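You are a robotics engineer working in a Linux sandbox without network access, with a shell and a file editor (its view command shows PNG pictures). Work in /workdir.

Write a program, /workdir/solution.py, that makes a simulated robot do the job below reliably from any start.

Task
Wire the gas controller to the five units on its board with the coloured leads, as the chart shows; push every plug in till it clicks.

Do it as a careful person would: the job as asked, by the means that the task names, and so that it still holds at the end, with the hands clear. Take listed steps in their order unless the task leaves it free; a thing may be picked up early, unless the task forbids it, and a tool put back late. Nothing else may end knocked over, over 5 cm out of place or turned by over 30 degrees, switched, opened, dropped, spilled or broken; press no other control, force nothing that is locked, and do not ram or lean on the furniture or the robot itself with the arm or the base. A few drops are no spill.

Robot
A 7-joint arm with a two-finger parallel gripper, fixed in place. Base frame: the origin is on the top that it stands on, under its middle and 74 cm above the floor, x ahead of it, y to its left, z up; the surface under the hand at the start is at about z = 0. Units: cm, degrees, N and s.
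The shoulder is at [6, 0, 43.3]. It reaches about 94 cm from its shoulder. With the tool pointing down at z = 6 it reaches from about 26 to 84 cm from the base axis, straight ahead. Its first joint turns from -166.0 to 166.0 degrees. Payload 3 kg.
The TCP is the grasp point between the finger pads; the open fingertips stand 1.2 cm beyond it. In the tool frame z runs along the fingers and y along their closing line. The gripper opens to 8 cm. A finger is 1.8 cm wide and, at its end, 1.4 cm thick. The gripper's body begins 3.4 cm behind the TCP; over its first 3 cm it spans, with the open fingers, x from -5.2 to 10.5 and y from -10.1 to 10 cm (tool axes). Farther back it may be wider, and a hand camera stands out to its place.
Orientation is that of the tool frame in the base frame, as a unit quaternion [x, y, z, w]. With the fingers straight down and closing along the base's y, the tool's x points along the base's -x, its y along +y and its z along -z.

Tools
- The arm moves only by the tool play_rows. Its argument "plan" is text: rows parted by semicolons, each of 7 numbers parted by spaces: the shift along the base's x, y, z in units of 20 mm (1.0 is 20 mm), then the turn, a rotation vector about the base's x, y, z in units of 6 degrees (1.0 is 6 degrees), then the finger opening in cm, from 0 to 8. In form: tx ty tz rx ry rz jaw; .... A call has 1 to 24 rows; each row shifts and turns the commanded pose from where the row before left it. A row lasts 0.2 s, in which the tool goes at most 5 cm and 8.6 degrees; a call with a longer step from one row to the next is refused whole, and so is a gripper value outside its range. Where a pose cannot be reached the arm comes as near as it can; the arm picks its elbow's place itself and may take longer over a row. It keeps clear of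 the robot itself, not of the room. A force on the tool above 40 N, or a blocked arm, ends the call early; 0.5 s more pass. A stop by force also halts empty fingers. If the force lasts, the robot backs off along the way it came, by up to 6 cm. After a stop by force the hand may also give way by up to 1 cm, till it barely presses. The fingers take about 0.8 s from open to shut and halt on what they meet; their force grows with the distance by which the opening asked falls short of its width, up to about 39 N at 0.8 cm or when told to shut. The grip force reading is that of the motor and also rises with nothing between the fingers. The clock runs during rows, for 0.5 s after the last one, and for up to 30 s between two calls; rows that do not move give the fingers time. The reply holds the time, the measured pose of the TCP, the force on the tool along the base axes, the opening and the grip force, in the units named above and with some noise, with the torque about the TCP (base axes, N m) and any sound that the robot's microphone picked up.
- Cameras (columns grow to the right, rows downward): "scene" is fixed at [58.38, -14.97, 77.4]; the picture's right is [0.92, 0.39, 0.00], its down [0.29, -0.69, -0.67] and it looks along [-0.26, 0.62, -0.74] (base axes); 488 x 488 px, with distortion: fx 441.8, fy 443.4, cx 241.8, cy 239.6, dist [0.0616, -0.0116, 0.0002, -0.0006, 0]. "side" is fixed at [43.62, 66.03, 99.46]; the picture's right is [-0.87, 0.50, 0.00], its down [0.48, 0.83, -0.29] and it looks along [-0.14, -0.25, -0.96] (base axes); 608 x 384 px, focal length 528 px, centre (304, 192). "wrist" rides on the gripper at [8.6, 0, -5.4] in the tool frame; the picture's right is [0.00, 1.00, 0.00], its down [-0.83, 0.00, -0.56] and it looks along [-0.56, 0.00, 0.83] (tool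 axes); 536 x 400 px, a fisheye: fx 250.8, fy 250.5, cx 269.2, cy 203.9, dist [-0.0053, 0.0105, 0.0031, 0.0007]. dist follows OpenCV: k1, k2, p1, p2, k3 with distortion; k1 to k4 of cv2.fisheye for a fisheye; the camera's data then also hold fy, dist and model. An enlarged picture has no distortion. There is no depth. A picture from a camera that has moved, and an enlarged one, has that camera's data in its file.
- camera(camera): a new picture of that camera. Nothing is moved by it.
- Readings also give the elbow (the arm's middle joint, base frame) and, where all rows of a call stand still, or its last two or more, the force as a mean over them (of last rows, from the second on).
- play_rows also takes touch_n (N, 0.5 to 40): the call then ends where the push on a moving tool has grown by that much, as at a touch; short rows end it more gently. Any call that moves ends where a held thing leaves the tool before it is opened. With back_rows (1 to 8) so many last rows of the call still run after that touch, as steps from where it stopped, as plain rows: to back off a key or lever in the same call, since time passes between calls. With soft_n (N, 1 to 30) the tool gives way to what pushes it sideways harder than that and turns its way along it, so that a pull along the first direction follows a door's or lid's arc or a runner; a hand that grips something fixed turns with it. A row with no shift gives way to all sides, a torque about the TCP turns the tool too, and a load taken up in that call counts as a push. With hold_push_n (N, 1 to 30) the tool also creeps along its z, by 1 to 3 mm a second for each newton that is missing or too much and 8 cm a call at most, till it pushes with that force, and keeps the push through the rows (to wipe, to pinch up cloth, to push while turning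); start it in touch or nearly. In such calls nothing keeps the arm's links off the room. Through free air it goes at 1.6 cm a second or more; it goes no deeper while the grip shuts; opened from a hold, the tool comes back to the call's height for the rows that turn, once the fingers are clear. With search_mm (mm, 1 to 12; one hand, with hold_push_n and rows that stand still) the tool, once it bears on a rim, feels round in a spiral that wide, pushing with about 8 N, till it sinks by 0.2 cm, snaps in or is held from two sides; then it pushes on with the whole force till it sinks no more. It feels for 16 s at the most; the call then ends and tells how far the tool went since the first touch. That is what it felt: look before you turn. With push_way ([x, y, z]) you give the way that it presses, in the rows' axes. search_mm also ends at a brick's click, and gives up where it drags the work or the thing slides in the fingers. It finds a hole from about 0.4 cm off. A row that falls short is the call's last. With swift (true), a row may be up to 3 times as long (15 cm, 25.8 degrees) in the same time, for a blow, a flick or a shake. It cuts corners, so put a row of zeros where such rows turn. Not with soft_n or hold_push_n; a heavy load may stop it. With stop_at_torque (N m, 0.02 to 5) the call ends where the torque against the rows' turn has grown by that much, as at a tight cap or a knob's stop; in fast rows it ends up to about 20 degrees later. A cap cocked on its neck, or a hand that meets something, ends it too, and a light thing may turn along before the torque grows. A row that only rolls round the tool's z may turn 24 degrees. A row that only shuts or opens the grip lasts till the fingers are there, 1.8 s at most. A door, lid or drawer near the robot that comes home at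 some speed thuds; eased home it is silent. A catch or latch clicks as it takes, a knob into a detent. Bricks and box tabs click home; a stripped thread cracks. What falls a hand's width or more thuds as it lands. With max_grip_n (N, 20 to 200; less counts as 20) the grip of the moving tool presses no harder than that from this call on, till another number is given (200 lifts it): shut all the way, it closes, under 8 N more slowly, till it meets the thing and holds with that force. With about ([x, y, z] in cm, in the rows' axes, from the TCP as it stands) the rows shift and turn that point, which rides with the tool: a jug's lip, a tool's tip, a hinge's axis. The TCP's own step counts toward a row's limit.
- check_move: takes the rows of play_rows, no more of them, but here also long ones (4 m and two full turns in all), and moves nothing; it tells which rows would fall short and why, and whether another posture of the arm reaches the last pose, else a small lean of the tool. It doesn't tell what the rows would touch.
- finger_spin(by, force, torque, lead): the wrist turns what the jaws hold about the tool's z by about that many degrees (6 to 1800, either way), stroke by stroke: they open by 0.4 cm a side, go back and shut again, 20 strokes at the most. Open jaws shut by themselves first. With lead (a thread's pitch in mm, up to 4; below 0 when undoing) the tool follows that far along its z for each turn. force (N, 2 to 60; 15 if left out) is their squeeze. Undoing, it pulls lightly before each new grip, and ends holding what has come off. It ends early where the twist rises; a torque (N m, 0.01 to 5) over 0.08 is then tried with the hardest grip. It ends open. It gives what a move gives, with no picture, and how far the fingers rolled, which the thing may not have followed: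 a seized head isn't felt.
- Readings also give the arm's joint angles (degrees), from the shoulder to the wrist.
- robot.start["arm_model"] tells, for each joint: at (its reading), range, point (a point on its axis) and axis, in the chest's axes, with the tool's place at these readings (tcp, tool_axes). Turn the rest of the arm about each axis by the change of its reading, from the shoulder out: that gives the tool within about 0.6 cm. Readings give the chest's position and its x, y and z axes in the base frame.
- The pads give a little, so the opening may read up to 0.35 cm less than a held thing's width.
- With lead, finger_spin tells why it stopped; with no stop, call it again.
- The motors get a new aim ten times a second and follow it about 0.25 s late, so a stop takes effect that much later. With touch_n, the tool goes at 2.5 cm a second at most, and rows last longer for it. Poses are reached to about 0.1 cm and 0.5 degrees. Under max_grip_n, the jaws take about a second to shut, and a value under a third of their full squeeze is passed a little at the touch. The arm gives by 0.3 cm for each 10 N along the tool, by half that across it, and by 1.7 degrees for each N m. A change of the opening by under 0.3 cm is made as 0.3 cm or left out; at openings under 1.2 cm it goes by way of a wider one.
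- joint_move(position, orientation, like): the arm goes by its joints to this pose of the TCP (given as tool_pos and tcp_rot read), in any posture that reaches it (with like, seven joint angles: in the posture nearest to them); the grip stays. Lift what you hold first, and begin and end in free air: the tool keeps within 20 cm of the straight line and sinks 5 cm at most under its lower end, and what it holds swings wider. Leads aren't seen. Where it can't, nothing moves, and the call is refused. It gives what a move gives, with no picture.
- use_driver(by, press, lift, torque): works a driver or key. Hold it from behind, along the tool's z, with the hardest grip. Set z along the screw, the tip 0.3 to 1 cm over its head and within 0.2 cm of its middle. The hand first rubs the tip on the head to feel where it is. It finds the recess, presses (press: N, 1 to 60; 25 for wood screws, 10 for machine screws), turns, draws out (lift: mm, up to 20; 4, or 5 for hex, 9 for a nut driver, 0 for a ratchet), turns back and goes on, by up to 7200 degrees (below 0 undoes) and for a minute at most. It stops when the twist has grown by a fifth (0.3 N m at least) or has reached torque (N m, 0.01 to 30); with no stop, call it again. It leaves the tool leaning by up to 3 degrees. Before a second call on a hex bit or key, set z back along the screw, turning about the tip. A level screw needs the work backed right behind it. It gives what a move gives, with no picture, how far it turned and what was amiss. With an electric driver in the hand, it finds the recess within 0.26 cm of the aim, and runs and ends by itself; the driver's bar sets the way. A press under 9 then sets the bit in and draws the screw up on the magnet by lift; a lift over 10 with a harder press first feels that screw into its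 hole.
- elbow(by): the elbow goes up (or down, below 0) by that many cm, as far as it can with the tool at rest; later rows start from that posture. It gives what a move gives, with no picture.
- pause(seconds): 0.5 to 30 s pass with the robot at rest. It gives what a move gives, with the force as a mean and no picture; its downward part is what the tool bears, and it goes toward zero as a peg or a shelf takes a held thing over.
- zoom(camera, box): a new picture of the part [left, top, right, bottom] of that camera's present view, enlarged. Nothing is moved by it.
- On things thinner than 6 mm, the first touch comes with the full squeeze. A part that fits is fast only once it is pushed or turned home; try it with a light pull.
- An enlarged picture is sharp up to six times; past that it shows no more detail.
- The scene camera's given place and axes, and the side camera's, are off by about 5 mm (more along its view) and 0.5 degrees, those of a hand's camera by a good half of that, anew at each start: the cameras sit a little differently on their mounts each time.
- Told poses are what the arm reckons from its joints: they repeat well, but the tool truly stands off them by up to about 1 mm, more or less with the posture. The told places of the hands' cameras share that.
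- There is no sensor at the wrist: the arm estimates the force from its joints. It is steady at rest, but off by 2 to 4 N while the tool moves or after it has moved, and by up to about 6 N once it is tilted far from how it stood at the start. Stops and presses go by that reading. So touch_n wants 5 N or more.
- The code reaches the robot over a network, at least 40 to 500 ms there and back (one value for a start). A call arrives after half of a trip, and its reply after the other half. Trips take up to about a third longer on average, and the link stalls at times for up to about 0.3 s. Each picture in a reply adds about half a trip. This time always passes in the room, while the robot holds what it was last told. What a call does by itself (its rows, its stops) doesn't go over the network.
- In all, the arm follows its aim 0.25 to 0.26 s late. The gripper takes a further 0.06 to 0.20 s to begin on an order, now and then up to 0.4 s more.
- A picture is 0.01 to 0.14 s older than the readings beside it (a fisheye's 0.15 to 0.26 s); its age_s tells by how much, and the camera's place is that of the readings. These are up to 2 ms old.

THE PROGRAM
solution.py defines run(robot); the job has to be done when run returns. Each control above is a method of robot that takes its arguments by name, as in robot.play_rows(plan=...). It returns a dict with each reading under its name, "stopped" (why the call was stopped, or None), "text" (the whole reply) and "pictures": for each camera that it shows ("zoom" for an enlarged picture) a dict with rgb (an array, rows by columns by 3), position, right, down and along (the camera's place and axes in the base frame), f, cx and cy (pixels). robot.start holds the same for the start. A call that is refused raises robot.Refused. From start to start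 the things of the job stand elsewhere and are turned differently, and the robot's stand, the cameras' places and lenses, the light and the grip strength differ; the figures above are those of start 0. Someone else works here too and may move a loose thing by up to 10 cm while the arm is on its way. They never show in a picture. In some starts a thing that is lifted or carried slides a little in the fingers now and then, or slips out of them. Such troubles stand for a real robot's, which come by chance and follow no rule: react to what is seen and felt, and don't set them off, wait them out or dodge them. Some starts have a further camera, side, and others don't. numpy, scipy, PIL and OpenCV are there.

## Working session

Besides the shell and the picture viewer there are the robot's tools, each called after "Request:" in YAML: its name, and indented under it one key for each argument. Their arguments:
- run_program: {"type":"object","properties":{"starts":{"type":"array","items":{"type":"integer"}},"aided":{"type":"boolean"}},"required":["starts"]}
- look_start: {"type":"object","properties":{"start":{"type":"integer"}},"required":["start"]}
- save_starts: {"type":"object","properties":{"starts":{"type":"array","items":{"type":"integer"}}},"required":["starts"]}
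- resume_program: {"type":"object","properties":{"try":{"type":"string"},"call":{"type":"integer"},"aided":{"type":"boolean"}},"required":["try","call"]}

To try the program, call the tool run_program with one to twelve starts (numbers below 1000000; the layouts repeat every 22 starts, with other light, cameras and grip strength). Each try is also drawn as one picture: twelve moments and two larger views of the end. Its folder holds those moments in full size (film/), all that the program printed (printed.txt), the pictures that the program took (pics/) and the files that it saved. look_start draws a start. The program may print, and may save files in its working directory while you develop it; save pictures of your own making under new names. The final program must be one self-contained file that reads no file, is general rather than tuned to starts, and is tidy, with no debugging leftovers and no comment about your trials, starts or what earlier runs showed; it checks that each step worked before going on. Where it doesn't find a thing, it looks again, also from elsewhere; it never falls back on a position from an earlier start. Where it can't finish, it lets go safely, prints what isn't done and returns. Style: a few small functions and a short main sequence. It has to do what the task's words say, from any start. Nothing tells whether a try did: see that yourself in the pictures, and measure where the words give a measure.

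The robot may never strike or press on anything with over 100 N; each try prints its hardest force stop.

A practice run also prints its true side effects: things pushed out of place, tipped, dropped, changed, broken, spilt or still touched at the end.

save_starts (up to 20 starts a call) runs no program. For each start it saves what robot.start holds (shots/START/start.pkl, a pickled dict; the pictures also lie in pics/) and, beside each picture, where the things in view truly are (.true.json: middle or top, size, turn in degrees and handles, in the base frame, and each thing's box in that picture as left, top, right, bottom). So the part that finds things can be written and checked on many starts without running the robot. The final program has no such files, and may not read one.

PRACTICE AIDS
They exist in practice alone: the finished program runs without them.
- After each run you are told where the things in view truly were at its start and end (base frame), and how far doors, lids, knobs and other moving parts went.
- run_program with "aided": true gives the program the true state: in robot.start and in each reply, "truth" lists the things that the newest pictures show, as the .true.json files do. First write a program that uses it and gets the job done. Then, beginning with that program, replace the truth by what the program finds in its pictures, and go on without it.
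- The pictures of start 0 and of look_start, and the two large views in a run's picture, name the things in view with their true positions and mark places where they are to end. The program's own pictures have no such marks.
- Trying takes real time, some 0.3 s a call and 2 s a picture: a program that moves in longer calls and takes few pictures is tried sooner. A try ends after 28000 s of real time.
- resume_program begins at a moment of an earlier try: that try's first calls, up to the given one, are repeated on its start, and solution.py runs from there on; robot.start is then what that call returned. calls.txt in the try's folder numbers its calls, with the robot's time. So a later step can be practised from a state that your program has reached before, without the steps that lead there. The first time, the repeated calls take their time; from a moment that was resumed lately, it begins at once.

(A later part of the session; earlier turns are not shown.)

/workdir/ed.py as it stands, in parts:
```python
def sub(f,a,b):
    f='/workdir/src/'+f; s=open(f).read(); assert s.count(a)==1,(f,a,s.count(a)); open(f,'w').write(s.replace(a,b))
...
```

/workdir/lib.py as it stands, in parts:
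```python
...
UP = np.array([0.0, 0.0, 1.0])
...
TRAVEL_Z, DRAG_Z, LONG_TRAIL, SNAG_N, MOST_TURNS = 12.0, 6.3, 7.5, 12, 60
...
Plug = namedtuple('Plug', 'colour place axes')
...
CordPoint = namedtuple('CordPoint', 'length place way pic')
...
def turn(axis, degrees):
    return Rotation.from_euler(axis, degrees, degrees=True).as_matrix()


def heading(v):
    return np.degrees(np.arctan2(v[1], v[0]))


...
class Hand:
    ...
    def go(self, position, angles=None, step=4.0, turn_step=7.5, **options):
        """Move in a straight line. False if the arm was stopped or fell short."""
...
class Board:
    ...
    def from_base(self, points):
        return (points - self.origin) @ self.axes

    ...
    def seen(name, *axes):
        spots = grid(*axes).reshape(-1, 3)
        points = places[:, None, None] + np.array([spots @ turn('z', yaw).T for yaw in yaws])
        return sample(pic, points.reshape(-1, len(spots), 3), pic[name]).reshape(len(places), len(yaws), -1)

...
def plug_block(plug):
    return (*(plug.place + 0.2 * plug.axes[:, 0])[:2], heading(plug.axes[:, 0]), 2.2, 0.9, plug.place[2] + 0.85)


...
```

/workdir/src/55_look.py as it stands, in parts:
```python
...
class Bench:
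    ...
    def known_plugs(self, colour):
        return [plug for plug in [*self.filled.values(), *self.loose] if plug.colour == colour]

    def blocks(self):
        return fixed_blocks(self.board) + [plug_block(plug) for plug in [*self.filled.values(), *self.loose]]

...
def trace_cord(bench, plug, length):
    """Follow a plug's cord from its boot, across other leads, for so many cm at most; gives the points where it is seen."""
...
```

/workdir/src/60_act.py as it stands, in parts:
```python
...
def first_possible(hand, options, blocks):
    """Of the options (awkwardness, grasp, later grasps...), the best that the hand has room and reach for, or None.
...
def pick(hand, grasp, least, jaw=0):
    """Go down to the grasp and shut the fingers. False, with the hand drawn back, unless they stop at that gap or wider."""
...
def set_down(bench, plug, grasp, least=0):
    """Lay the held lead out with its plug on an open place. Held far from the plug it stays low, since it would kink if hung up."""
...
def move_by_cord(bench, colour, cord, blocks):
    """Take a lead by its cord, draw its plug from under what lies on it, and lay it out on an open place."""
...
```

```bash
cd /workdir && ls && cat src/55_look.py src/60_act.py src/70_main.py
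```

```text
__pycache__
calls.py
collect.py
dev.py
ed.py
explib.py
final_v1.py
fk.py
lay.pkl
lay.py
lib.py
mk.sh
mkhold.py
mm.py
mont.py
nt.sh
ov.py
pics
rp.py
runs
shots
shw.py
solution.py
src
src_v1
src_v2
src_v3
src_v4
src_v5
start0
strip.py
t1.py
t_40.py
t_b.py
t_b14.py
t_board.py
t_chart.py
t_col.py
t_col2.py
t_dim.py
t_hold.py
t_plug.py
t_room.py
t_sv.py
tab.py
tr.py
tri.py
v
v.png
v1.png
x1.py
x10.py
x2.py
x3.py
x4.py
x5.py
x6.py
x7.py
x8.py
x9.py
xb.py
xh.py
xr.py
xv.py


# ---------------------------------------------------------------- looking

class Bench:
    """What is known of the work: the board, the wiring asked for and the plugs."""

    def __init__(self, hand, board, table, wiring):
        self.hand, self.board, self.table, self.wiring = hand, board, table, wiring
        self.filled, self.unclicked, self.loose, self.phantoms, self.side_error = {}, set(), [], [], 0.0
        self.spots = board.to_base(grid(np.arange(-2, 35, 0.25), np.arange(-48, 46, 0.25), [0.8])[:, :, 0])
        self.clutter = {colour: np.zeros(self.spots.shape[:2]) for colour in COLOURS}

    def empty_sockets(self, colour):
        return [y for y in self.wiring[colour] if y not in self.filled]

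    def known_plugs(self, colour):
        return [plug for plug in [*self.filled.values(), *self.loose] if plug.colour == colour]

    def blocks(self):
        return fixed_blocks(self.board) + [plug_block(plug) for plug in [*self.filled.values(), *self.loose]]

    def look(self, at=None, reach=None):
        return paint(self.hand.look(at, reach), self.table)

    def hover(self, x, y, z):
        """Take the hand over a board place, as near as it reaches; near the stand it leans in, to spare the wrist."""
        hand = self.hand
        inward = hand.shoulder - self.board.to_base([x, y, 0])
        reach = np.linalg.norm(inward)
        position = hand.shoulder - inward * np.clip(reach, 30, 73) / reach + z * UP
        ahead, left, _ = inward @ self.board.axes / reach * np.clip(50 - 0.85 * (reach + z), 0, 16)
        hand.go(position, (self.board.yaw, left, -ahead))


def find_board(hand, fixed_pics, aside):
    """The board, measured with the hand camera, and the labels of its units. None if it isn't found."""
    for origin, yaw in board_guesses(fixed_pics):
        board, pics = Board(origin, yaw), []
        if not 35 < np.linalg.norm((board.to_base([6, 0, 0]) - hand.shoulder)[:2]) < 75:
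            continue
        hand.rise(36)
        hand.go(board.to_base([12, 0, 36]), (yaw, 0, 0))
        if hand.is_twisted():
            hand.untwist(board.to_base([12, 0, 36]), (yaw, 0, 0))
        for x, y, z, swing, lean in SOCKET_VIEWS:
            place = board.to_base([x, y + aside + x * np.tan(np.radians(swing)), z])
            hand.go(place, (yaw + swing, 0, lean), **({} if pics else {'touch_n': SNAG_N}))
            pics.append(hand.look(board.socket(y), 11.5))
            if len(socket_pixels(pics[0], board)) < 3:
                break
        board = fit_board(hand, pics, board)
        board = board and fit_board(hand, pics, board)
        if board:
            square_on = [hand.corrected(pic) for pic, view in zip(pics, SOCKET_VIEWS) if view[3:] == (0, 10)]
            return board, [unit_label(square_on, board, y) for y in board.units]
    return None


def study_bench(hand):
    """Find the board and read the chart, from new places where a look fails. None if that can't be done."""
    pics = hand.robot.start['pictures']
    for aside in (0, 2, -2, 3):
        found = find_board(hand, [pic for name, pic in pics.items() if name != 'wrist'], aside)
        if found:
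            (board, labels), y = found, 4 + 3 * aside
            hand.go(board.to_base([22, y, 18]), (board.yaw, 0, 0))
            table = table_colour([hand.look()])
            hand.go(board.to_base([14, y, 26]), (board.yaw, 0, 48))
            wiring = read_chart(paint(hand.look(board.to_base([-24, y, 13]), 27), table), labels, board)
            if wiring:
                return Bench(hand, board, table, wiring)
        hand.rise(45)
        pics = {name: hand.robot.camera(camera=name)['pictures'][name] for name in pics if name != 'wrist'}
    return None


def is_mistaken(bench, plug, pic):
    """Whether what was taken for a loose plug is one that sits in its socket, or one of the hand's own fingers."""
    eye, (position, rotation) = pic['position'], pic['pose']
    ray = (plug.place - eye) / np.linalg.norm(plug.place - eye)
    return (any(home.colour == plug.colour and np.linalg.norm(np.cross(home.place - eye, ray)) < 1.5 for home in bench.filled.values())
            or any(hidden((eye - position) @ rotation, (plug.place - position) @ rotation, box) for box in OPEN_FINGERS))


def sweep(bench, x, y, z):
    """Look over the table from a board place and from either side of it; note where the leads lie and give the plugs seen."""
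    along, stops, found = bench.board.from_base(bench.spots[0])[:, 1], y + np.array([-22, 0, 22]), []
    for stop in stops[::1 if bench.board.from_base(bench.hand.position)[1] < 0 else -1]:
        bench.hover(x, stop, z)
        pic = bench.look()
        farther = abs(along - stop) - abs(along - stops[:, None]).min(0)
        for colour in COLOURS:
            bench.clutter[colour][:, farther == 0] = sample(pic, bench.spots[:, farther == 0] - 0.5 * UP, pic[colour])
        for colour in filter(bench.empty_sockets, COLOURS):
            for evidence, plug in spot_plugs(pic, colour, bench.spots[:, farther < 10]):
                doubts = sum(is_same(plug, other) for other in bench.phantoms) + (not 0 < bench.board.from_base(plug.place)[0] < 31)
                if not is_mistaken(bench, plug, pic):
                    found.append((evidence - 0.25 * doubts, plug))
    return found


def is_same(plug, other):
    return plug.colour == other.colour and np.linalg.norm(plug.place - other.place) < 3


def survey(bench):
    """Find the loose plugs, looking from further places while any is missing."""
    hand, found = bench.hand, []
    hand.jaw = 8
    hand.rise()
    if hand.is_twisted():
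        bench.hover(20, 0, 24)
        hand.untwist(bench.board.to_base([22, -6, 32]), (bench.board.yaw, 0, 0))
    for *place, least in SURVEY_VIEWS:
        found, bench.loose = found + sweep(bench, *place), []
        for evidence, plug in sorted(found, key=lambda f: -f[0]):
            if evidence > least and len(bench.known_plugs(plug.colour)) < 2 and not any(is_same(plug, other) for other in bench.loose):
                bench.loose.append(plug)
        if len(bench.loose) + len(bench.filled) == 10:
            return
        note('short', len(bench.loose) + len(bench.filled))


def is_covered(pic, plug):
    """Whether another lead is seen in front of the plug's top."""
    top = plug.place + grid(np.arange(-1.2, 0.9, 0.1), np.arange(-0.7, 0.8, 0.1), [0.8])[:, :, 0] @ plug.axes.T
    is_covered.dbg = np.mean(sample(pic, top, pic['lead'] - pic[plug.colour]) > 0.5)
    return np.mean(sample(pic, top, pic['lead'] - pic[plug.colour]) > 0.5) > 0.05


def look_closely(bench, plug):
    """The plug as two near views show it (None if it isn't there), and whether another lead lies over it."""
    (x, y, _), pics = bench.board.from_base(plug.place), []
    for side in (-4.5, 4.5):
        bench.hover(max(x - 3, 10), np.clip(y, -26, 24) + side, TRAVEL_Z)
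        pics.append(bench.look(plug.place, 5.5))
    area = [*plug.place[:2], 0.8] + grid(*[np.arange(-4, 4, 0.2)] * 2, [0])[:, :, 0]
    guesses = [found for pic in pics for _, found in spot_plugs(pic, plug.colour, area)[:1]]
    fits = [fit_plug(pics, plug.colour, guess[1:], ANYWHERE) for guess in guesses]
    pose, match = max(fits, key=lambda fit: fit[1], default=(None, 0))
    look_closely.dbg = pics, match
    if match < 0.4:
        return None, False
    plug = Plug(plug.colour, *pose)
    return plug, all(is_covered(pic, plug) for pic in pics)


def look_in_socket(bench, home):
    """The plug that should sit in a socket, as it is seen there. None if it is seen from neither side."""
    y, bench.hand.jaw = bench.board.from_base(home.place)[1], 8
    for side in (3, -5):
        bench.hover(6, np.clip(y, -24, 24) + side, TRAVEL_Z + 1)
        pose, match = fit_plug([bench.look(home.place, 4)], home.colour, home[1:], IN_SOCKET)
        note('socket', home.colour, 'm%.2f' % match, (pose[0] - home.place) @ bench.board.axes)
        if match > 0.3:
            return Plug(home.colour, *pose)
    return None


def trace_cord(bench, plug, length):
    """Follow a plug's cord from its boot, across other leads, for so many cm at most; gives the points where it is seen."""
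    place, way, found = plug.place - 1.9 * plug.axes[:, 0], -plug.axes[:, 0], []
    for step in range(length):
        if step % 15 == 0:
            x, y, _ = bench.board.from_base(place + 6 * way)
            bench.hover(np.clip(x - 3, 9, 22), np.clip(y, -26, 24), 15)
            pic = bench.look()
        place[2] = np.interp(step, [0, 4 + 2.5 * plug.place[2]], [plug.place[2], 0.25])
        ways = np.array([turn('z', heading(way) + bend)[:, 0] for bend in range(-32, 33, 4)])
        own, leads = (sample(pic, place + ways[:, None] * np.arange(0.8, 3.0, 0.1)[:, None], pic[name]).mean(1) for name in (plug.colour, 'lead'))
        best = (ndimage.gaussian_filter1d(own + 0.3 * (leads - own), 1.0) - 0.005 * abs(np.arange(-8, 9))).argmax()
        way = ways[best]
        if own[best] > 0.25:
            found.append(CordPoint(step, place, way, pic))
        elif step > 4 + (found[-1].length if found else 0):
            break
        place = place + way
    return found


def in_hand(hand, colour, held):
    """The plug that is held at that pose in the tool frame."""
    position, rotation = hand.pose()
    return Plug(colour, position + rotation @ held[0], rotation @ held[1])


def measure_hold(bench, colour, held):
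    """The pose of the held plug in the tool frame. None if the fingers don't hold it properly."""
    hand, guess = bench.hand, in_hand(bench.hand, colour, held)
    if not hand.holds_flat():
        return None
    pose, match = fit_plug([bench.look(guess.place, 2.8)], colour, guess[1:], IN_FINGERS)
    note('hold', colour, 'm%.2f' % match, (pose[0] - guess.place) @ guess.axes, err=Plug(colour, *pose))
    if match < 0.5:
        return None
    return held_pose(Plug(colour, *pose), Grasp(hand.pose()[0], tool_angles(hand.pose()[1]), 0))


# ---------------------------------------------------------------- choosing a grasp

def first_possible(hand, options, blocks):
    """Of the options (awkwardness, grasp, later grasps...), the best that the hand has room and reach for, or None.

    Grasps like one that has missed come last.
    """
    def awkwardness(option):
        cost, (position, angles, _) = option[:2]
        misses = sum(np.linalg.norm(miss.position - position) < 1.2 and abs(wrap(miss.angles - angles)).max() < 20 for miss in hand.misses)
        wrists = np.array([hand.wrist_angle(grasp.position, grasp.angles[0]) for grasp in option[1:]])
        return cost + 10 * misses + np.maximum(abs(wrists[[0, -1]]) - 145, 0).sum() / 8 + max(np.ptp(wrists) - 200, 0) / 3

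    roomy = (option[1:] for option in sorted(options, key=awkwardness) if clearance(option[1], blocks) > 0.05)
    for grasps in itertools.islice(roomy, 70):
        heights = [(g, z) for g in grasps for z in (TRAVEL_Z, g.position[2] + 2.5, g.position[2], TRAVEL_Z)]
        if hand.can_reach(*[([*g.position[:2], z], g.angles) for g, z in heights]):
            return grasps
    return None


def free_spots(bench, plug, least, trail=0.0, spare=0.0):
    """Open places for the plug, at least so far off, that its lead reaches with a length to spare: (awkwardness, pose).

    The trail is how far behind the plug the lead is held. After a long one, the plug points back the way it came.
    """
    spots, others = bench.spots, bench.known_plugs(plug.colour)
    anchor = others[0].place if others else plug.place - LEAD_LENGTH * plug.axes[:, 0]
    ways = (plug.place - spots if trail > LONG_TRAIL else spots - anchor) * [1, 1, 0] + 1e-6
    holds = spots - trail * ways / np.linalg.norm(ways, axis=-1, keepdims=True)
    distance, span, reach = np.linalg.norm([spots - plug.place, holds - anchor, holds - bench.hand.shoulder], axis=-1)
    slack = LEAD_LENGTH - spare - trail - 3.5 * (len(bench.empty_sockets(plug.colour)) == 1) - span
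    (x, y, _), (hold_x, _, _) = (np.moveaxis(bench.board.from_base(places), -1, 0) for places in (spots, holds))
    faults = [least - distance, -2 * slack, 0.2 * slack, 14 - x, x - 24, -30 - y, y - 26,
              3 * (11 - hold_x), 3 * (hold_x - 27), 36 - reach, (reach - 68) / 2]
    room = 0.25 * ndimage.distance_transform_edt(sum(bench.clutter[colour] for colour in COLOURS if colour != plug.colour) < 0.5)
    bend = abs(wrap(heading(np.moveaxis(ways, -1, 0)) - heading(plug.axes[:, 0])))
    costs = np.maximum(faults, 0).sum(0) + 0.12 * distance + bend / 30 - 1.5 * np.minimum(room, 3.5)
    for _ in range(3):
        best = np.unravel_index(costs.argmin(), costs.shape)
        yield costs[best], Plug(plug.colour, spots[best], turn('z', heading(ways[best])))
        costs[np.linalg.norm(spots - spots[best], axis=-1) < 6] = np.inf


def grasps_to_insert(bench, plug, y):
    """Grasps on the plug, each with its awkwardness and with the same grasp before the socket and at it."""
    home, blocks = plug_at_home(bench.board, plug.colour, y), fixed_blocks(bench.board)
    point, rolls = plug.place - 0.3 * plug.axes[:, 0] + 0.47 * UP, (0, 7, -7, 12, -12, 17, -17)
    for cost, grasp in grasps_along(point, plug.axes[:, 0], rolls, (0, 15, -15), (0, 0.2), lambda twist: 2.7 + abs(twist) / 40):
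        end = tool_for(home, held_pose(plug, grasp))
        if clearance(end, blocks) > 0.1:
            yield cost, grasp, end._replace(position=end.position + 2.8 * bench.board.axes[:, 0]), end


def cord_grasps(colour, cord):
    """Grasps on a cord, each with its awkwardness: best near the plug and where the fingers meet no other lead."""
    for (length, place, way, pic), twist in itertools.product(cord, (0, 25, -25, 50, -50)):
        jaw = 1.8 + 1.7 * np.tan(np.radians(abs(twist)))
        patch = grid(np.arange(-1.1, 1.2, 0.2), np.linspace(-1, 1, 41) * (jaw / 2 + 1.6), [0, 1.5]).reshape(12, -1, 3)
        points = place + patch @ turn('z', heading(way) + twist).T
        others = np.mean(sample(pic, points, pic['lead'] - pic[colour]) > 0.6)
        for cost, grasp in grasps_along(place + 0.58 * UP, -way, (0,), (twist,), (0,), lambda _: jaw):
            yield cost + length / 2 + 150 * others, grasp


def grasps_to_lay_out(bench, plug, tip, spare):
    """Grasps on the plug's ends, each with its awkwardness and with the pose that lays it on an open place.

    With a tip of 1 or -1, those come first that roll it, that way round, onto its next face.
    Spare length in the cord takes up the twist, which would else roll the plug back.
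< truncated lines 335-374 >
...e(step=1, touch_n=SNAG_N):
            return
        hand.go(hand.position + 4 * turn('z', heading(hand.force()))[:, 0] - UP, step=1, touch_n=SNAG_N)


def carry(hand, position, angles, z=TRAVEL_Z):
    """Take the held lead over a place at a height. False if its cord catches or it slips out."""
    hand.rise(z, step=1, touch_n=SNAG_N)
    if not hand.now['stopped']:
        hand.go([*position[:2], z], angles, step=1.5, touch_n=SNAG_N)
    return not hand.now['stopped']


def put_down(hand, target, origin, z=TRAVEL_Z):
    """Lay down what is held with the hand at a target, or back at its origin if the cord catches on the way."""
    if not carry(hand, target.position, target.angles, z):
        target = origin
        carry(hand, target.position, target.angles, z)
    hand.go([*hand.position[:2], target.position[2] + 2], step=1, touch_n=SNAG_N)
    hand.go([*hand.position[:2], target.position[2] + 0.2], step=0.3, touch_n=8)
    let_go(hand, max(3.0, origin.jaw + 0.4))


def set_down(bench, plug, grasp, least=0):
    """Lay the held lead out with its plug on an open place. Held far from the plug it stays low, since it would kink if hung up."""
    hand, held, trail = bench.hand, held_pose(plug, grasp), np.linalg.norm((plug.place - grasp.position)[:2])
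    _, spot = next(free_spots(bench, plug, least, trail))
    target = tool_for(spot, held)
    wrist = hand.wrist_angle(target.position, target.angles[0], near=hand.wrist_angle(grasp.position, grasp.angles[0]))
    note('lay', bench.board.from_base(plug.place), '->', bench.board.from_base(spot.place), 'hand', bench.board.from_base(target.position), round(wrap(target.angles[0] - grasp.angles[0])), round(wrist))
    target = target._replace(angles=target.angles + [wrist - np.clip(wrist, -150, 150), 0, 0])
    put_down(hand, target, grasp, DRAG_Z if trail > LONG_TRAIL else TRAVEL_Z)


def move_by_ends(bench, plug, tip=0, spare=0):
    """Take a plug by its ends to an open place; with a tip, roll it off its side on the way. False if it can't be taken so."""
    hand, (plug, covered) = bench.hand, look_closely(bench, plug)
    found = plug and not covered and first_possible(hand, grasps_to_lay_out(bench, plug, tip, spare), bench.blocks())
    note('byends', tip, found and [(bench.board.from_base(g.position), g.angles - [bench.board.yaw, 0, 0]) for g in found], err=plug)
    if not (found and pick(hand, found[0], 2.3)):
        return False
    note('  ends', hand.gap())
    put_down(hand, found[1], found[0])
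    return True


def move_by_cord(bench, colour, cord, blocks):
    """Take a lead by its cord, draw its plug from under what lies on it, and lay it out on an open place."""
    hand = bench.hand
    found = first_possible(hand, cord_grasps(colour, cord), blocks)
    note('shift', found and min(cord, key=lambda point: np.linalg.norm((point.place - found[0].position)[:2])).length, len(cord), found and found[0].angles - [bench.board.yaw, 0, 0])
    if found and pick(hand, found[0], 0.15):
        length, place, way, _ = min(cord, key=lambda point: np.linalg.norm((point.place - found[0].position)[:2]))
        hand.go(hand.position + 2.5 * UP, step=1)
        hand.go(hand.position + 4 * way + 2 * UP, step=1, touch_n=SNAG_N)
        set_down(bench, Plug(colour, place - (length + 1.9) * way + 0.4 * UP, turn('z', heading(-way))), found[0], least=5)


def fetch(bench, colour, attempt):
    """Bring a lead's unseen end onto an open place: from where its cord runs off the table, or following it from its other plug."""
    x, y, _ = np.moveaxis(bench.board.from_base(bench.spots), -1, 0)
    rim = (bench.clutter[colour] > 0.5) & (abs(x - 29) < 2) & (abs(y) < 38)
    if rim.sum() > 10 and attempt % 3 < 2:
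        outer = bench.spots[rim][x[rim].argmax()]
        inner = bench.spots[rim & (np.linalg.norm(bench.spots - outer, axis=-1) < 4)].mean(0)
        cord = [point._replace(length=point.length + 12) for point in trace_cord(bench, Plug(colour, outer, turn('z', heading(outer - inner))), 15)]
    else:
        cord = [CordPoint(44 - length, place, -way, pic) for plug in bench.known_plugs(colour)[:1]
                for length, place, way, pic in trace_cord(bench, plug, 43) if length > 15 and bench.board.from_base(place)[0] < 31]
    note('fetch', rim.sum(), len(cord), cord and (cord[-1].length, bench.board.from_base(cord[-1].place)))
    move_by_cord(bench, colour, cord, bench.blocks())


def take(bench, plug, y):
    """Grasp a plug, and nothing with it, so that it can go into a socket, and lift it.

    Gives the grasp, or None, and whether the plug has turned out not to lie on a broad face.
    """
    hand = bench.hand
    found = first_possible(hand, grasps_to_insert(bench, plug, y), bench.blocks())
    if not found:
        note('nograsp')
    if not (found and pick(hand, found[0], 1.3)):
        return None, False
    grasp = Grasp(hand.pose()[0], found[0].angles, hand.gap())
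    taken = in_hand(hand, plug.colour, held_pose(plug, grasp))
    bad = is_covered(bench.look(taken.place, 2.8), taken)
    note('grasp', grasp.angles - [bench.board.yaw, 0, 0], 'gap', hand.gap(), hand.force(), 'cover %.2f' % is_covered.dbg, 'BAD' * int(bad))
    if bad or not hand.holds_flat():
        let_go(hand, found[0].jaw)
        return None, not -0.1 < grasp.jaw - FLAT_GAP < 0.45
    hand.go(hand.position + 2.5 * UP, step=1)
    hand.go([*(hand.position - 1.5 * plug.axes[:, 0])[:2], TRAVEL_Z], step=1, touch_n=SNAG_N)
    return grasp, False


# ---------------------------------------------------------------- plugging in

def line_up(bench, y, end, nudge):
    """Bring the held plug's nose just before its socket, wide of a neighbouring plug until the finger is beside that."""
    hand, (out, along, _) = bench.hand, bench.board.axes.T
    dodge = 0.3 * along * sum(np.sign(y - other) for other in bench.filled if abs(y - other) < 1.5 * PORT_PITCH)
    start = end.position + 1.9 * out + dodge + (bench.side_error + nudge[0]) * along + nudge[1] * UP
    if not (carry(hand, start, end.angles) and hand.go(start + 3 * UP, end.angles, step=1, touch_n=SNAG_N)
            and hand.go(start, step=0.5, touch_n=SNAG_N) and hand.settle(start, end.angles)):
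        note(' blocked', hand.force(), (hand.pose()[0] - start) @ bench.board.axes)
        return False
    hand.go(start - 0.6 * out, step=0.3, touch_n=8)
    hand.go(hand.position - dodge, step=0.3)
    return hand.holds_flat()


def rock(hand, nose, axis, swing):
    """Rock the held plug to and fro about its nose."""
    rows = [hand.row(twist=share * swing * axis) for share in (0.5, 0.5, 0, -1, -1, 0, 0.5, 0.5, 0, 0)]
    hand.play(rows, about=nose.tolist())


def push_in(bench, end, held):
    """Feel the held plug into its socket, then press and rock it until it clicks. False if it didn't find the socket."""
    hand, (out, along, _) = bench.hand, bench.board.axes.T
    snaps, rest = hand.snaps, hand.force()
    nose = tool_rotation(end.angles) @ (held[0] + 2 * held[1][:, 0])
    hand.play(hand.still(10), hold_push_n=30, push_way=(-out).tolist(), search_mm=4)
    hand.accept_pose()
    note(' push', (hand.pose()[0] - end.position) @ bench.board.axes, hand.snaps - snaps, np.round(hand.now['joint angles']))
    if hand.snaps == snaps and (hand.position - end.position) @ out > 0.75:
        hand.go(hand.position + 1.3 * out, step=0.5)
        return False
    for force, axis, swing in ((16, along, 1.5), (22, along, 3), (24, UP, 2)):
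        for _ in range(3):
            missing = force - (hand.force() - rest) @ out
            if missing > 3:
                hand.go(hand.position - out * min(missing / 24, 0.7), step=0.3)
        rock(hand, nose, axis, swing)
        note(' rock', (hand.pose()[0] - end.position) @ bench.board.axes, hand.force() - rest, hand.snaps - snaps)
        if hand.snaps > snaps:
            bench.side_error += ((hand.pose()[0] - end.position) @ along - bench.side_error) / min(len(bench.filled) + 1, 3)
            break
    hand.go(hand.pose()[0])
    return True


def insert(bench, colour, y, held):
    """Carry the held plug to a socket, checking over the bare table how it is held, and push it in. False if it isn't in."""
    hand, home = bench.hand, plug_at_home(bench.board, colour, y)
    over_table, angles = bench.board.to_base([13, np.clip(y, -22, 22), 0]), (tool_for(home, held).angles[0], 0, -12)
    for nudge in NUDGES:
        held = carry(hand, over_table, angles) and measure_hold(bench, colour, held)
        if not held or not -0.6 < (held[0] @ held[1])[0] < 1.2:
            return False
        end = tool_for(home, held)
        if line_up(bench, y, end, nudge) and push_in(bench, end, held):
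            return True
    return False


def press_home(bench, plug):
    """Push a plug that sits in its socket from behind, with a finger on either side of its cord. True if it clicked."""
    hand, snaps, (out, along, _) = bench.hand, bench.hand.snaps, bench.board.axes.T
    options = grasps_along(plug.place + 2.8 * out + 0.2 * UP, -out, (0,), (0,), (0,), lambda _: 2.0)
    found = first_possible(hand, options, fixed_blocks(bench.board))
    if found and pick(hand, found[0], 0.5, jaw=1.0):
        wiggle = [hand.row(0.1 * share * way) for way in (UP, along) for share in (1, 0, -1, -1, 0, 1)]
        hand.play(hand.still(10) + wiggle, hold_push_n=30, push_way=(-out).tolist())
        note(' press', (hand.pose()[0] - found[0].position) @ bench.board.axes, hand.force(), hand.gap(), hand.snaps - snaps)
        hand.go(hand.position + 1.8 * out, step=0.5)
        hand.accept_pose()
        let_go(hand, 2.0)
    return hand.snaps > snaps


def check_socket(bench, colour, y, doubtful=False):
    """Look whether a plug sits in the socket, and press it home if it stands out or hasn't clicked. False if there is none."""
    home = plug_at_home(bench.board, colour, y)
    plug = look_in_socket(bench, home)
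    if plug is None:
        bench.filled.pop(y, None)
        return False
    bench.filled[y] = home
    if (doubtful or y in bench.unclicked or np.linalg.norm(plug.place - home.place) > 0.35) and press_home(bench, plug):
        bench.unclicked.discard(y)
    return True


def connect(bench, plug, y, attempt):
    """Put a loose plug into a socket, or else leave it better placed for the next attempt."""
    hand, snaps, (seen, covered) = bench.hand, bench.hand.snaps, look_closely(bench, plug)
    if seen is None:
        note('not there', look_closely.dbg[1])
        return bench.phantoms.append(plug)
    note('close', seen.colour, 'm%.2f' % look_closely.dbg[1], 'covered' * int(covered), err=seen)
    grasp, askew = (None, False) if covered and attempt % 3 < 2 else take(bench, seen, y)
    if grasp is None:
        if covered or not move_by_ends(bench, seen, *(ROLLS[attempt % len(ROLLS)] if askew else ())):
            move_by_cord(bench, seen.colour, trace_cord(bench, seen, 30), bench.blocks() + [plug_block(seen)])
    elif insert(bench, seen.colour, y, held_pose(seen, grasp)):
        let_go(hand, 2.1)
        bench.filled[y] = plug_at_home(bench.board, seen.colour, y)
        bench.unclicked.discard(y)
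        if hand.snaps == snaps:
            bench.unclicked.add(y)
            check_socket(bench, seen.colour, y)
    elif hand.gap() > 0.2:
        set_down(bench, seen, grasp)


# ---------------------------------------------------------------- the job

def next_socket(bench, attempts):
    """The lead and socket to do next: from the board outward, and each lead's unit before its port.

    The ports are filled one beside the other, since the fingers have no room between two plugs.
    A lead that has been handled lies on top of the others, so it is put off only after much trouble.
    """
    def order(colour, y):
        port = next(place for place in bench.wiring[colour] if place in bench.board.ports)
        if min([abs(port - other) for other in bench.filled if other in bench.board.ports], default=0) > 1.5 * PORT_PITCH:
            return np.inf
        out = np.mean([bench.board.from_base(plug.place)[0] for plug in bench.known_plugs(colour)] or [50])
        handled, early = any(attempts[place] for place in bench.wiring[colour]), y == port and len(bench.empty_sockets(colour)) == 2
        return (0 if handled else 30 + out) + 15 * early + 4 * max(attempts[y] - 3, 0) ** 2

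    return min(((colour, y) for colour in COLOURS for y in bench.empty_sockets(colour)), key=lambda socket: order(*socket))


def plug_for(bench, colour, y):
    """Take the plug for a socket off the list of loose ones: the plug farther along the board goes to the socket farther along."""
    sockets, plugs = bench.empty_sockets(colour), [plug for plug in bench.loose if plug.colour == colour]
    along = [bench.board.from_base(plug.place)[1] for plug in plugs]
    middle = np.mean(along if len(plugs) == 2 else sockets)
    plug = next((plug for plug, place in zip(plugs, along) if y == sockets[-1 if place > middle else 0]), None)
    bench.loose = [other for other in bench.loose if other is not plug]
    return plug


def wire_up(bench):
    """Connect plug after plug, with a fresh look before each, until all are seen to be home."""
    hand, attempts = bench.hand, Counter()
    for _ in range(MOST_TURNS):
        survey(bench)
        note('loose', *['%s(%.0f,%.0f)' % (p.colour[0], *bench.board.from_base(p.place)[:2]) for p in bench.loose],
             '' if len(bench.loose) + len(bench.filled) == 10 else 'MISSING')
        colour, y = next_socket(bench, attempts)
        note('== %s to %.0f' % (colour, y), attempts[y])
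        plug, pops = plug_for(bench, colour, y), hand.pops
        if plug:
            connect(bench, plug, y, attempts[y])
        elif not check_socket(bench, colour, y, doubtful=True):
            fetch(bench, colour, attempts[y])
        attempts[y] += 1
        if len(bench.filled) == 10 or hand.pops > pops:
            for y, home in sorted(bench.filled.items()):
                check_socket(bench, home.colour, y, doubtful=hand.pops > pops)
        if len(bench.filled) == 10:
            return


def clear_away(bench):
    """Put down what may still be held, and take the hand well up over the table."""
    hand = bench.hand
    if hand.jaw == 0 and hand.gap() > 0.2:
        hand.go([*hand.position[:2], 2.0], step=0.5, touch_n=8)
        let_go(hand, 4.4)
    hand.rise()
    bench.hover(20, 0, 26)


def run(robot):
    hand, bench = Hand(robot), None
    try:
        bench = study_bench(hand)
        if bench:
            note('board', bench.board.origin, round(bench.board.yaw, 2), hand.mount_error)
            wire_up(bench)
    except robot.Refused as refusal:
        print('The robot refused a move:', refusal)
    if bench:
        clear_away(bench)
    missing = [colour for colour in COLOURS if bench is None or bench.empty_sockets(colour) or bench.unclicked & {*bench.wiring[colour]}]
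    print('Not done: these leads are not fully connected: ' + ', '.join(missing) if missing else 'All five leads are connected.')
```

```bash
cd /workdir && cat x10.py; cat mk.sh; cat shw.py; ls runs | tail -20; cat runs/047_start4409/printed.txt | head -80
```

```text
def resumed(robot,filled):
    robot.start={**robot.start,'pictures':robot.camera(camera='wrist')['pictures'],'arm_model':{'point':[[6,0,0]],'range':[[-209,119]]*7}}
    hand=Hand(robot); board=Board([20,45,0],0); board.units=[-25.5,-16.5,15,22.5,30]; board.ports=[-6.4,-3.2,0,3.2,6.4]
    hand.rise(); hand.go(board.to_base([22,4,18]),(0,0,0))
    wiring={'green':[-16.5,-6.4],'white':[-25.5,-3.2],'red':[0,22.5],'blue':[3.2,15],'yellow':[6.4,30]}
    bench=Bench(hand,board,table_colour([hand.look()]),wiring); note('table',bench.table)
    bench.filled={y:plug_at_home(board,c,y) for c in wiring for y in wiring[c] if y in filled}
    return bench
def run(robot):
    global MOST_TURNS
    MOST_TURNS=3
    wire_up(resumed(robot,[-25.5,0,3.2,6.4,15,22.5,30]))
cd /workdir; (cat src/*; echo; echo 'def note(*a,**k): print(*a)') > lib.py; cat src/* $1 dev.py > solution.py; python -m py_compile solution.py
import sys,pickle,cv2,numpy as np,glob,functools
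# args: run:call ... (call with suffix w: the last whole wrist picture before it, offset by /k)
@functools.lru_cache(2)
def L(r): return pickle.load(open(glob.glob('runs/'+r.replace('_','_start'))[0]+'/log.pkl','rb'))
ims=[];H=330
for a in sys.argv[1:]:
    if ':' in a: r,a=a.split(':')
    log=L(r); i=int(a)
    while not log[i][2]['pictures']: i-=1
    p=list(log[i][2]['pictures'].values())[0]; im=cv2.imdecode(p['rgb'],1)[...,::-1]
    im=(255*(im/255.)**.75).astype(np.uint8)
    im=cv2.resize(im,None,fx=H/im.shape[0],fy=H/im.shape[0],interpolation=cv2.INTER_AREA); cv2.putText(im,r+':'+str(i),(5,20),0,.55,(0,255,255),2); ims.append(im)
rows=[];cur=[]
for im in ims:
    if sum(x.shape[1] for x in cur)+im.shape[1]>1340: rows.append(cur);cur=[]
    cur.append(im)
rows.append(cur); W=max(sum(x.shape[1] for x in r) for r in rows)
cv2.imwrite('v.png',np.vstack([np.hstack(r+[np.zeros((H,W-sum(x.shape[1] for x in r),3),np.uint8)]) for r in rows]))
045_start73
045_start76
045_start77
045_start79
045_start81
045_start84
045_start87
046_start1100
046_start11020
046_start12106
046_start13218
046_start2204
046_start3308
046_start4409
046_start5512
046_start6614
046_start7716
046_start8817
046_start9919
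047_start4409
```

```bash
cd /workdir && ls runs/047_start4409; cat runs/047_start4409/notes* 2>/dev/null | head -60; cat nt.sh; python shw.py 047_4409:13 15 17 49
```

```text
calls.txt
film
film.png
log.pkl
notes.txt
pics
printed.txt
solution.py
4 table [4.58 4.23 4.03]
11 loose g(21,-14) g(15,33) w(15,16) 
11 == white to -3 0
15 close white m0.85 covered
17 shift None 0 None
24 loose g(21,-14) g(14,33) w(15,16) 
24 == white to -3 1
28 close white m0.84 covered
30 shift None 0 None
37 loose g(21,-14) g(14,33) w(15,16) 
37 == white to -3 2
41 close white m0.85 covered
49 grasp [-82.11   0.     7.23] gap 1.7 [-3.2  0.6 -1.7] cover 0.36 BAD
54 shift None 0 None
# compact notes: only the unusual lines
python - "$@" <<'PY'
import sys,re
for d in sys.argv[1:]:
    L=open(d+'/notes.txt').read().split('\n'); out=[]; rocks=[]; last=''
    for l in L:
        w=l.split()
        if len(w)<2: continue
        k=w[1]; keep=True
        if k=='==': last=' '.join(w[2:]); keep=False; rocks.append(-1)
        elif k=='loose': keep='MISSING' in l
        elif k=='board': keep=False
        elif k in('close','hold'):
            m=float(re.search(r' m([\d.]+)',l)[1]); e=re.search(r'err \[(.*?)\]',l)
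            keep=m<0.65 or 'covered' in l or (e and max(abs(float(x)) for x in e[1].split())>0.3)
        elif k=='grasp':
            g=float(re.search(r'gap ([\d.]+)',l)[1]); keep='BAD' in l or not 1.65<g<1.83 or float(re.search(r'cover ([\d.]+)',l)[1])>0.02
        elif k in('push','rock'): keep=False; rocks[-1]+=1
        elif k=='socket':
            m=float(re.search(r' m([\d.]+)',l)[1]); e=re.search(r'\[(.*?)\]',l); keep=m<0.5 or max(abs(float(x)) for x in e[1].split())>0.25
        if keep:
            if last: out.append(' ['+last+']'); last=''
            out.append(re.sub(r'\s+',' ',l.replace(' yaw ',' y').replace(' pitch ',' p').replace('the force on the tool passed its limit at','LIMIT').replace('(the readings are from','') )[:130])
    print('###',d,'rocks',''.join(str(r) if r>=0 else '-' for r in rocks)); print('\n'.join(out))
PY
```

View /workdir/v.png

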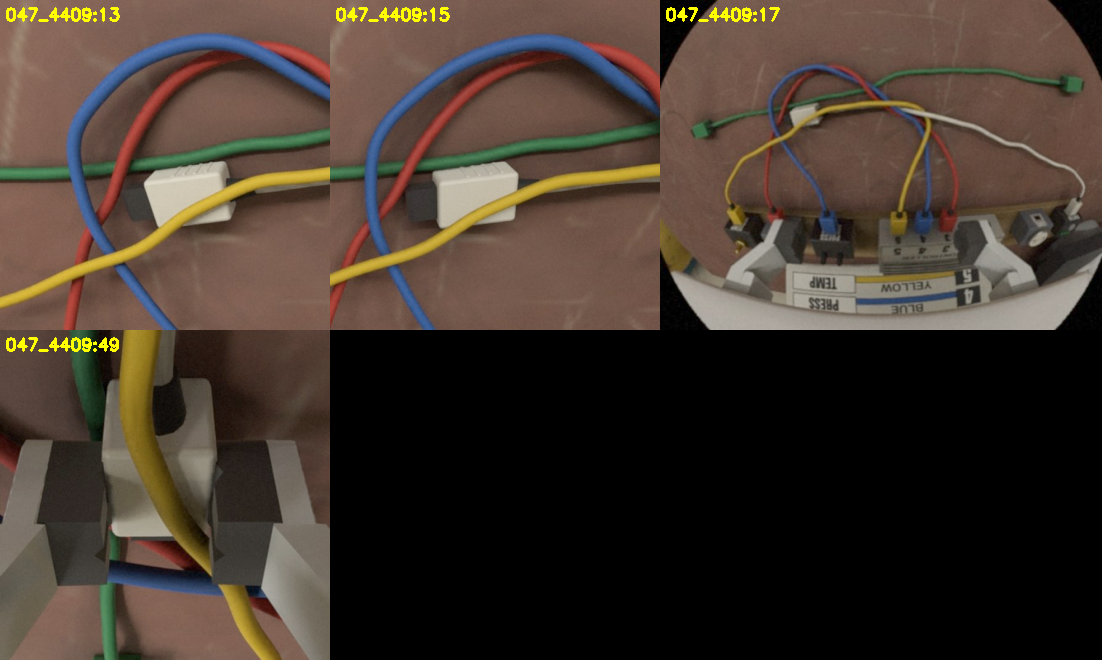

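```bash
cd /workdir && cat src/00_head.py; sed -n 62,115p src/60_act.py; cat dev.py
```

```text
"""Wire the gas controller to its five units as the chart shows.

Lengths are in cm and angles in degrees. A pose is a pair (position, rotation matrix).
"""
import itertools
from collections import Counter, namedtuple
from contextlib import suppress

import cv2
import numpy as np
from scipy import ndimage
from scipy.optimize import least_squares, linear_sum_assignment
from scipy.spatial.transform import Rotation

UP = np.array([0.0, 0.0, 1.0])
CAMERA_AXES = ('right', 'down', 'along')
COLOURS = ('green', 'white', 'red', 'blue', 'yellow')

# Sizes of the equipment. A box is (middle, half sizes); a plug's x points toward its nose.
BOARD_TOP, UNIT_TOP, FITTING_TOPS = 1.2, 5.2, (5.6, 6.1, 7.0, 6.4, 7.6)
SOCKET_Z, SOCKET_SIZE, PORT_PITCH, HOME_DEPTH = 3.4, np.array([1.29, 0.9]), 3.2, 1.45
BODY, NOSE = ((0, 0, 0), (1.4, 0.9, 0.8)), ((1.93, 0, 0), (0.53, 0.6, 0.4))
BOOT, CORD = ((-1.9, 0, 0), (0.5, 0.4, 0.4)), ((-3.4, 0, 0), (1.1, 0.25, 0.25))
BOOT_CONE, LEAD_LENGTH = ((-1.47, 0.43), (-2.4, 0.24)), 46.5
OPEN_FINGERS = (((0, -6.3, -3.3), (1.0, 2.3, 4.5)), ((0, 6.3, -3.3), (1.0, 2.3, 4.5)))
PAD_MIDDLE, FLAT_GAP = 0.5, 1.72

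# How far a plug may be from where it is expected: three shifts and three turns.
ON_TABLE, ANYWHERE = (1, 1, 0.1, 3, 3, 20), (1, 1, 1, 15, 15, 20)
IN_FINGERS, IN_SOCKET = (0.4, 0.1, 0.2, 0.5, 4, 0.5), (0.5, 0.1, 0.03, 0.5, 1, 1)

# Places to look from, in the board's frame: (x, y, z, swing, lean) and (x, y, z, least evidence for a plug).
SOCKET_VIEWS = ((6, 0, 11, 0, 10), (6, -22, 11, 0, 10), (7, -12, 13, -40, 0), (7, 12, 13, 35, 0), (6, 23, 11, 0, 10), (0, 0, 16, 0, -10))
SURVEY_VIEWS = ((20, 0, 17, 0.25), (16, 4, 19, 0.25), (24, -4, 19, 0.12))

# Handling. A nudge is (along, up) before a socket; a roll is (which way round, spare length of cord).
TRAVEL_Z, DRAG_Z, LONG_TRAIL, SNAG_N, MOST_TURNS = 12.0, 6.3, 7.5, 12, 60
NUDGES = ((0, 0), (0.1, 0.35), (-0.1, -0.35))
ROLLS = ((1, 12), (-1, 12), (1, 0), (1, 18), (-1, 0), (-1, 18))

Plug = namedtuple('Plug', 'colour place axes')
Grasp = namedtuple('Grasp', 'position angles jaw')
CordPoint = namedtuple('CordPoint', 'length place way pic')
        points = place + patch @ turn('z', heading(way) + twist).T
        others = np.mean(sample(pic, points, pic['lead'] - pic[colour]) > 0.6)
        for cost, grasp in grasps_along(place + 0.58 * UP, -way, (0,), (twist,), (0,), lambda _: jaw):
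            yield cost + length / 2 + 150 * others, grasp


def grasps_to_lay_out(bench, plug, tip, spare):
    """Grasps on the plug's ends, each with its awkwardness and with the pose that lays it on an open place.

    With a tip of 1 or -1, those come first that roll it, that way round, onto its next face.
    Spare length in the cord takes up the twist, which would else roll the plug back.
    """
    leans, blocks = [(22, 22), (-22, -22), (-44, -44)] + [(26, -48), (-48, 26)] * abs(tip), bench.blocks()
    spots = free_spots(bench, plug, 5, spare=spare)
    for (cost, spot), swing, side, (first, last) in itertools.product(spots, (0, 50, -50), (1, -1), leans):
        grasps = by_ends(plug, side, first, -0.05), by_ends(spot._replace(axes=turn('z', swing) @ spot.axes), side, last, -0.1)
        leans_over_board = max(tool_rotation(grasp.angles)[:, 2] @ bench.board.axes[:, 0] for grasp in grasps) > 0.45
        roll = np.sign(side * (first - last))
        if not leans_over_board and clearance(grasps[1], blocks) > 0.05:
            yield cost + abs(swing) / 25 + abs(first) / 15 + (0 if roll == tip else 6 if roll else 18), *grasps


# ---------------------------------------------------------------- moving leads

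def go_down(hand, grasp):
    """Bring the open fingers down to a grasp. False if the way is barred."""
    hand.jaw, above = grasp.jaw, grasp.position + 2.5 * UP
    hand.accept_pose()
    if not (hand.go([*above[:2], TRAVEL_Z], grasp.angles) and hand.go(above, step=0.5, touch_n=SNAG_N) and hand.settle(above, grasp.angles)):
        return False
    if hand.go(grasp.position, step=0.3, touch_n=8):
        return True
    return hand.position[2] < grasp.position[2] + 0.45 and hand.go(hand.position + 0.1 * UP)


def pick(hand, grasp, least, jaw=0):
    """Go down to the grasp and shut the fingers. False, with the hand drawn back, unless they stop at that gap or wider."""
    if go_down(hand, grasp) and hand.grip(jaw) > least:
        return True
    note('missed', hand.gap(), hand.pose()[0] - grasp.position)
    hand.misses.append(grasp)
    let_go(hand, grasp.jaw)
    return False


def let_go(hand, jaw):
    """Open the fingers a little and draw them up; where a cord has caught on the hand, give way to it first."""
    hand.grip(jaw)
    hand.go(hand.position + 2.5 * UP, step=0.6)
    for _ in range(3):
        if hand.rise(step=1, touch_n=SNAG_N):
            return
        hand.go(hand.position + 4 * turn('z', heading(hand.force()))[:, 0] - UP, step=1, touch_n=SNAG_N)



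# ---- development recorder
import pickle, traceback
np.set_printoptions(precision=2,suppress=True,linewidth=200)
REC=[]
def note(*a,err=None):
    r=REC[0]; s=' '.join(str(x) for x in a)
    if err is not None:
        T=[t for t in r.log[-1][2].get('truth',[]) if t['name']==err.colour+' plug']
        if T:
            t=min(T,key=lambda t:np.linalg.norm(t['centre']-err.place))
            s+=' err %s yaw %.1f pitch %.1f/%s z%s'%(((err.place+.33*err.axes[:,0]-t['centre'])@turn('z',heading(err.axes[:,0]))).round(2),wrap(heading(err.axes[:,0])-t['yaw']-90),np.degrees(np.arcsin(err.axes[2,0])),t['tilt'],t['centre'][2])
    r.notes.append('%d %s'%(len(r.log)-1,s))
class Rec:
    def __init__(s, robot):
        s.r=robot; s.start=robot.start; s.Refused=robot.Refused; s.log=[('start',{},s.slim(robot.start))]; s.notes=[]
    def slim(s,rep):
        rep=dict(rep); rep['pictures']={c:{**p,'rgb':cv2.imencode('.jpg',np.ascontiguousarray(p['rgb']),[1,88])[1]} for c,p in rep.get('pictures',{}).items()}; return rep
    def __getattr__(s,name):
        def call(**k):
            rep=getattr(s.r,name)(**k); s.log.append((name,k,s.slim(rep)))
            if rep.get('stopped') and 'it sank and' not in rep['stopped'] or 'out of reach' in rep['text'] and name!='check_move': note('   !',(rep.get('stopped') or '').replace('the force on the tool changed by as much as was asked','TOUCH').split(';')[0][11:90] or [l for l in rep['text'].split('\n') if 'reach' in l][0][50:150],rep['ft_force'],np.round(rep['tool_pos'],1))
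            if 'heard' in rep['text'] and 'heard: snap\n' not in rep['text']+'\n': note('   ',[l for l in rep['text'].split('\n') if 'heard' in l])
            return rep
        return call
_run=run
def run(robot):
    rec=Rec(robot); REC[:]=[rec]
    try: _run(rec)
    except Exception: print(traceback.format_exc()[-700:])
    finally: pickle.dump(rec.log,open('log.pkl','wb')); open('notes.txt','w').write('\n'.join(rec.notes)+'\n')
```

```bash
cd /workdir && cat ed.py && python - <<'E'
from ed import *
sub('src/55_look.py','''def in_hand(hand, colour, held):''','''def trace_back(bench, colour):
    """Follow a cord from the lead's other plug; the points are reckoned from the end that is sought."""
    return [CordPoint(44 - length, place, -way, pic) for plug in bench.known_plugs(colour)[:1]
            for length, place, way, pic in trace_cord(bench, plug, 43) if length > 15 and bench.board.from_base(place)[0] < 31]


def in_hand(hand, colour, held):''')
sub('src/60_act.py','''        cord = [CordPoint(44 - length, place, -way, pic) for plug in bench.known_plugs(colour)[:1]
                for length, place, way, pic in trace_cord(bench, plug, 43) if length > 15 and bench.board.from_base(place)[0] < 31]
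''','''        cord = trace_back(bench, colour)
''')
sub('src/60_act.py','''and lay it out on an open place."""
    hand = bench.hand
    found = first_possible(hand, cord_grasps''','''and lay it out on an open place. False if it can't be taken."""
    hand = bench.hand
    found = first_possible(hand, cord_grasps''')
sub('src/60_act.py','''    if found and pick(hand, found[0], 0.15):
        length, place, way, _ = min(cord, key=lambda point: np.linalg.norm((point.place - found[0].position)[:2]))
        hand.go(hand.position + 2.5 * UP, step=1)
        hand.go(hand.position + 4 * way + 2 * UP, step=1, touch_n=SNAG_N)
        set_down(bench, Plug(colour, place - (length + 1.9) * way + 0.4 * UP, turn('z', heading(-way))), found[0], least=5)
''','''    if not (found and pick(hand, found[0], 0.15)):
        return False
    length, place, way, _ = min(cord, key=lambda point: np.linalg.norm((point.place - found[0].position)[:2]))
    hand.go(hand.position + 2.5 * UP, step=1)
    hand.go(hand.position + 4 * way + 2 * UP, step=1, touch_n=SNAG_N)
    set_down(bench, Plug(colour, place - (length + 1.9) * way + 0.4 * UP, turn('z', heading(-way))), found[0], least=5)
    return True
''')
sub('src/60_act.py','''            move_by_cord(bench, seen.colour, trace_cord(bench, seen, 30), bench.blocks() + [plug_block(seen)])
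''','''            blocks = bench.blocks() + [plug_block(seen)]
            if not move_by_cord(bench, seen.colour, trace_cord(bench, seen, 30), blocks):
                move_by_cord(bench, seen.colour, trace_back(bench, seen.colour), blocks)
''')
E
sed -i 's/MOST_TURNS=3/MOST_TURNS=14/' x10.py; sh mk.sh x10.py; grep -c "shift None" runs/045_start*/notes.txt; grep -h "shift None" runs/04[0-5]_start*/notes.txt | awk '{print $4}' | sort | uniq -c
```

```text
def sub(f,a,b):
    f='/workdir/src/'+f; s=open(f).read(); assert s.count(a)==1,(f,a,s.count(a)); open(f,'w').write(s.replace(a,b))
def between(f,a,b,new):
    f='/workdir/src/'+f; s=open(f).read(); i=s.index(a); j=s.index(b,i) if b else len(s); open(f,'w').write(s[:i]+new+s[j:])
runs/045_start67/notes.txt:0
runs/045_start68/notes.txt:5
runs/045_start69/notes.txt:0
runs/045_start71/notes.txt:0
runs/045_start72/notes.txt:0
runs/045_start73/notes.txt:0
runs/045_start76/notes.txt:0
runs/045_start77/notes.txt:0
runs/045_start79/notes.txt:0
runs/045_start81/notes.txt:0
runs/045_start84/notes.txt:5
runs/045_start87/notes.txt:5
      1 0
      1 29
     14 30Traceback (most recent call last):
  File "<stdin>", line 2, in <module>
  File "/workdir/ed.py", line 2, in sub
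    f='/workdir/src/'+f; s=open(f).read(); assert s.count(a)==1,(f,a,s.count(a)); open(f,'w').write(s.replace(a,b))
                           ~~~~^^^
FileNotFoundError: [Errno 2] No such file or directory: '/workdir/src/src/55_look.py'
```

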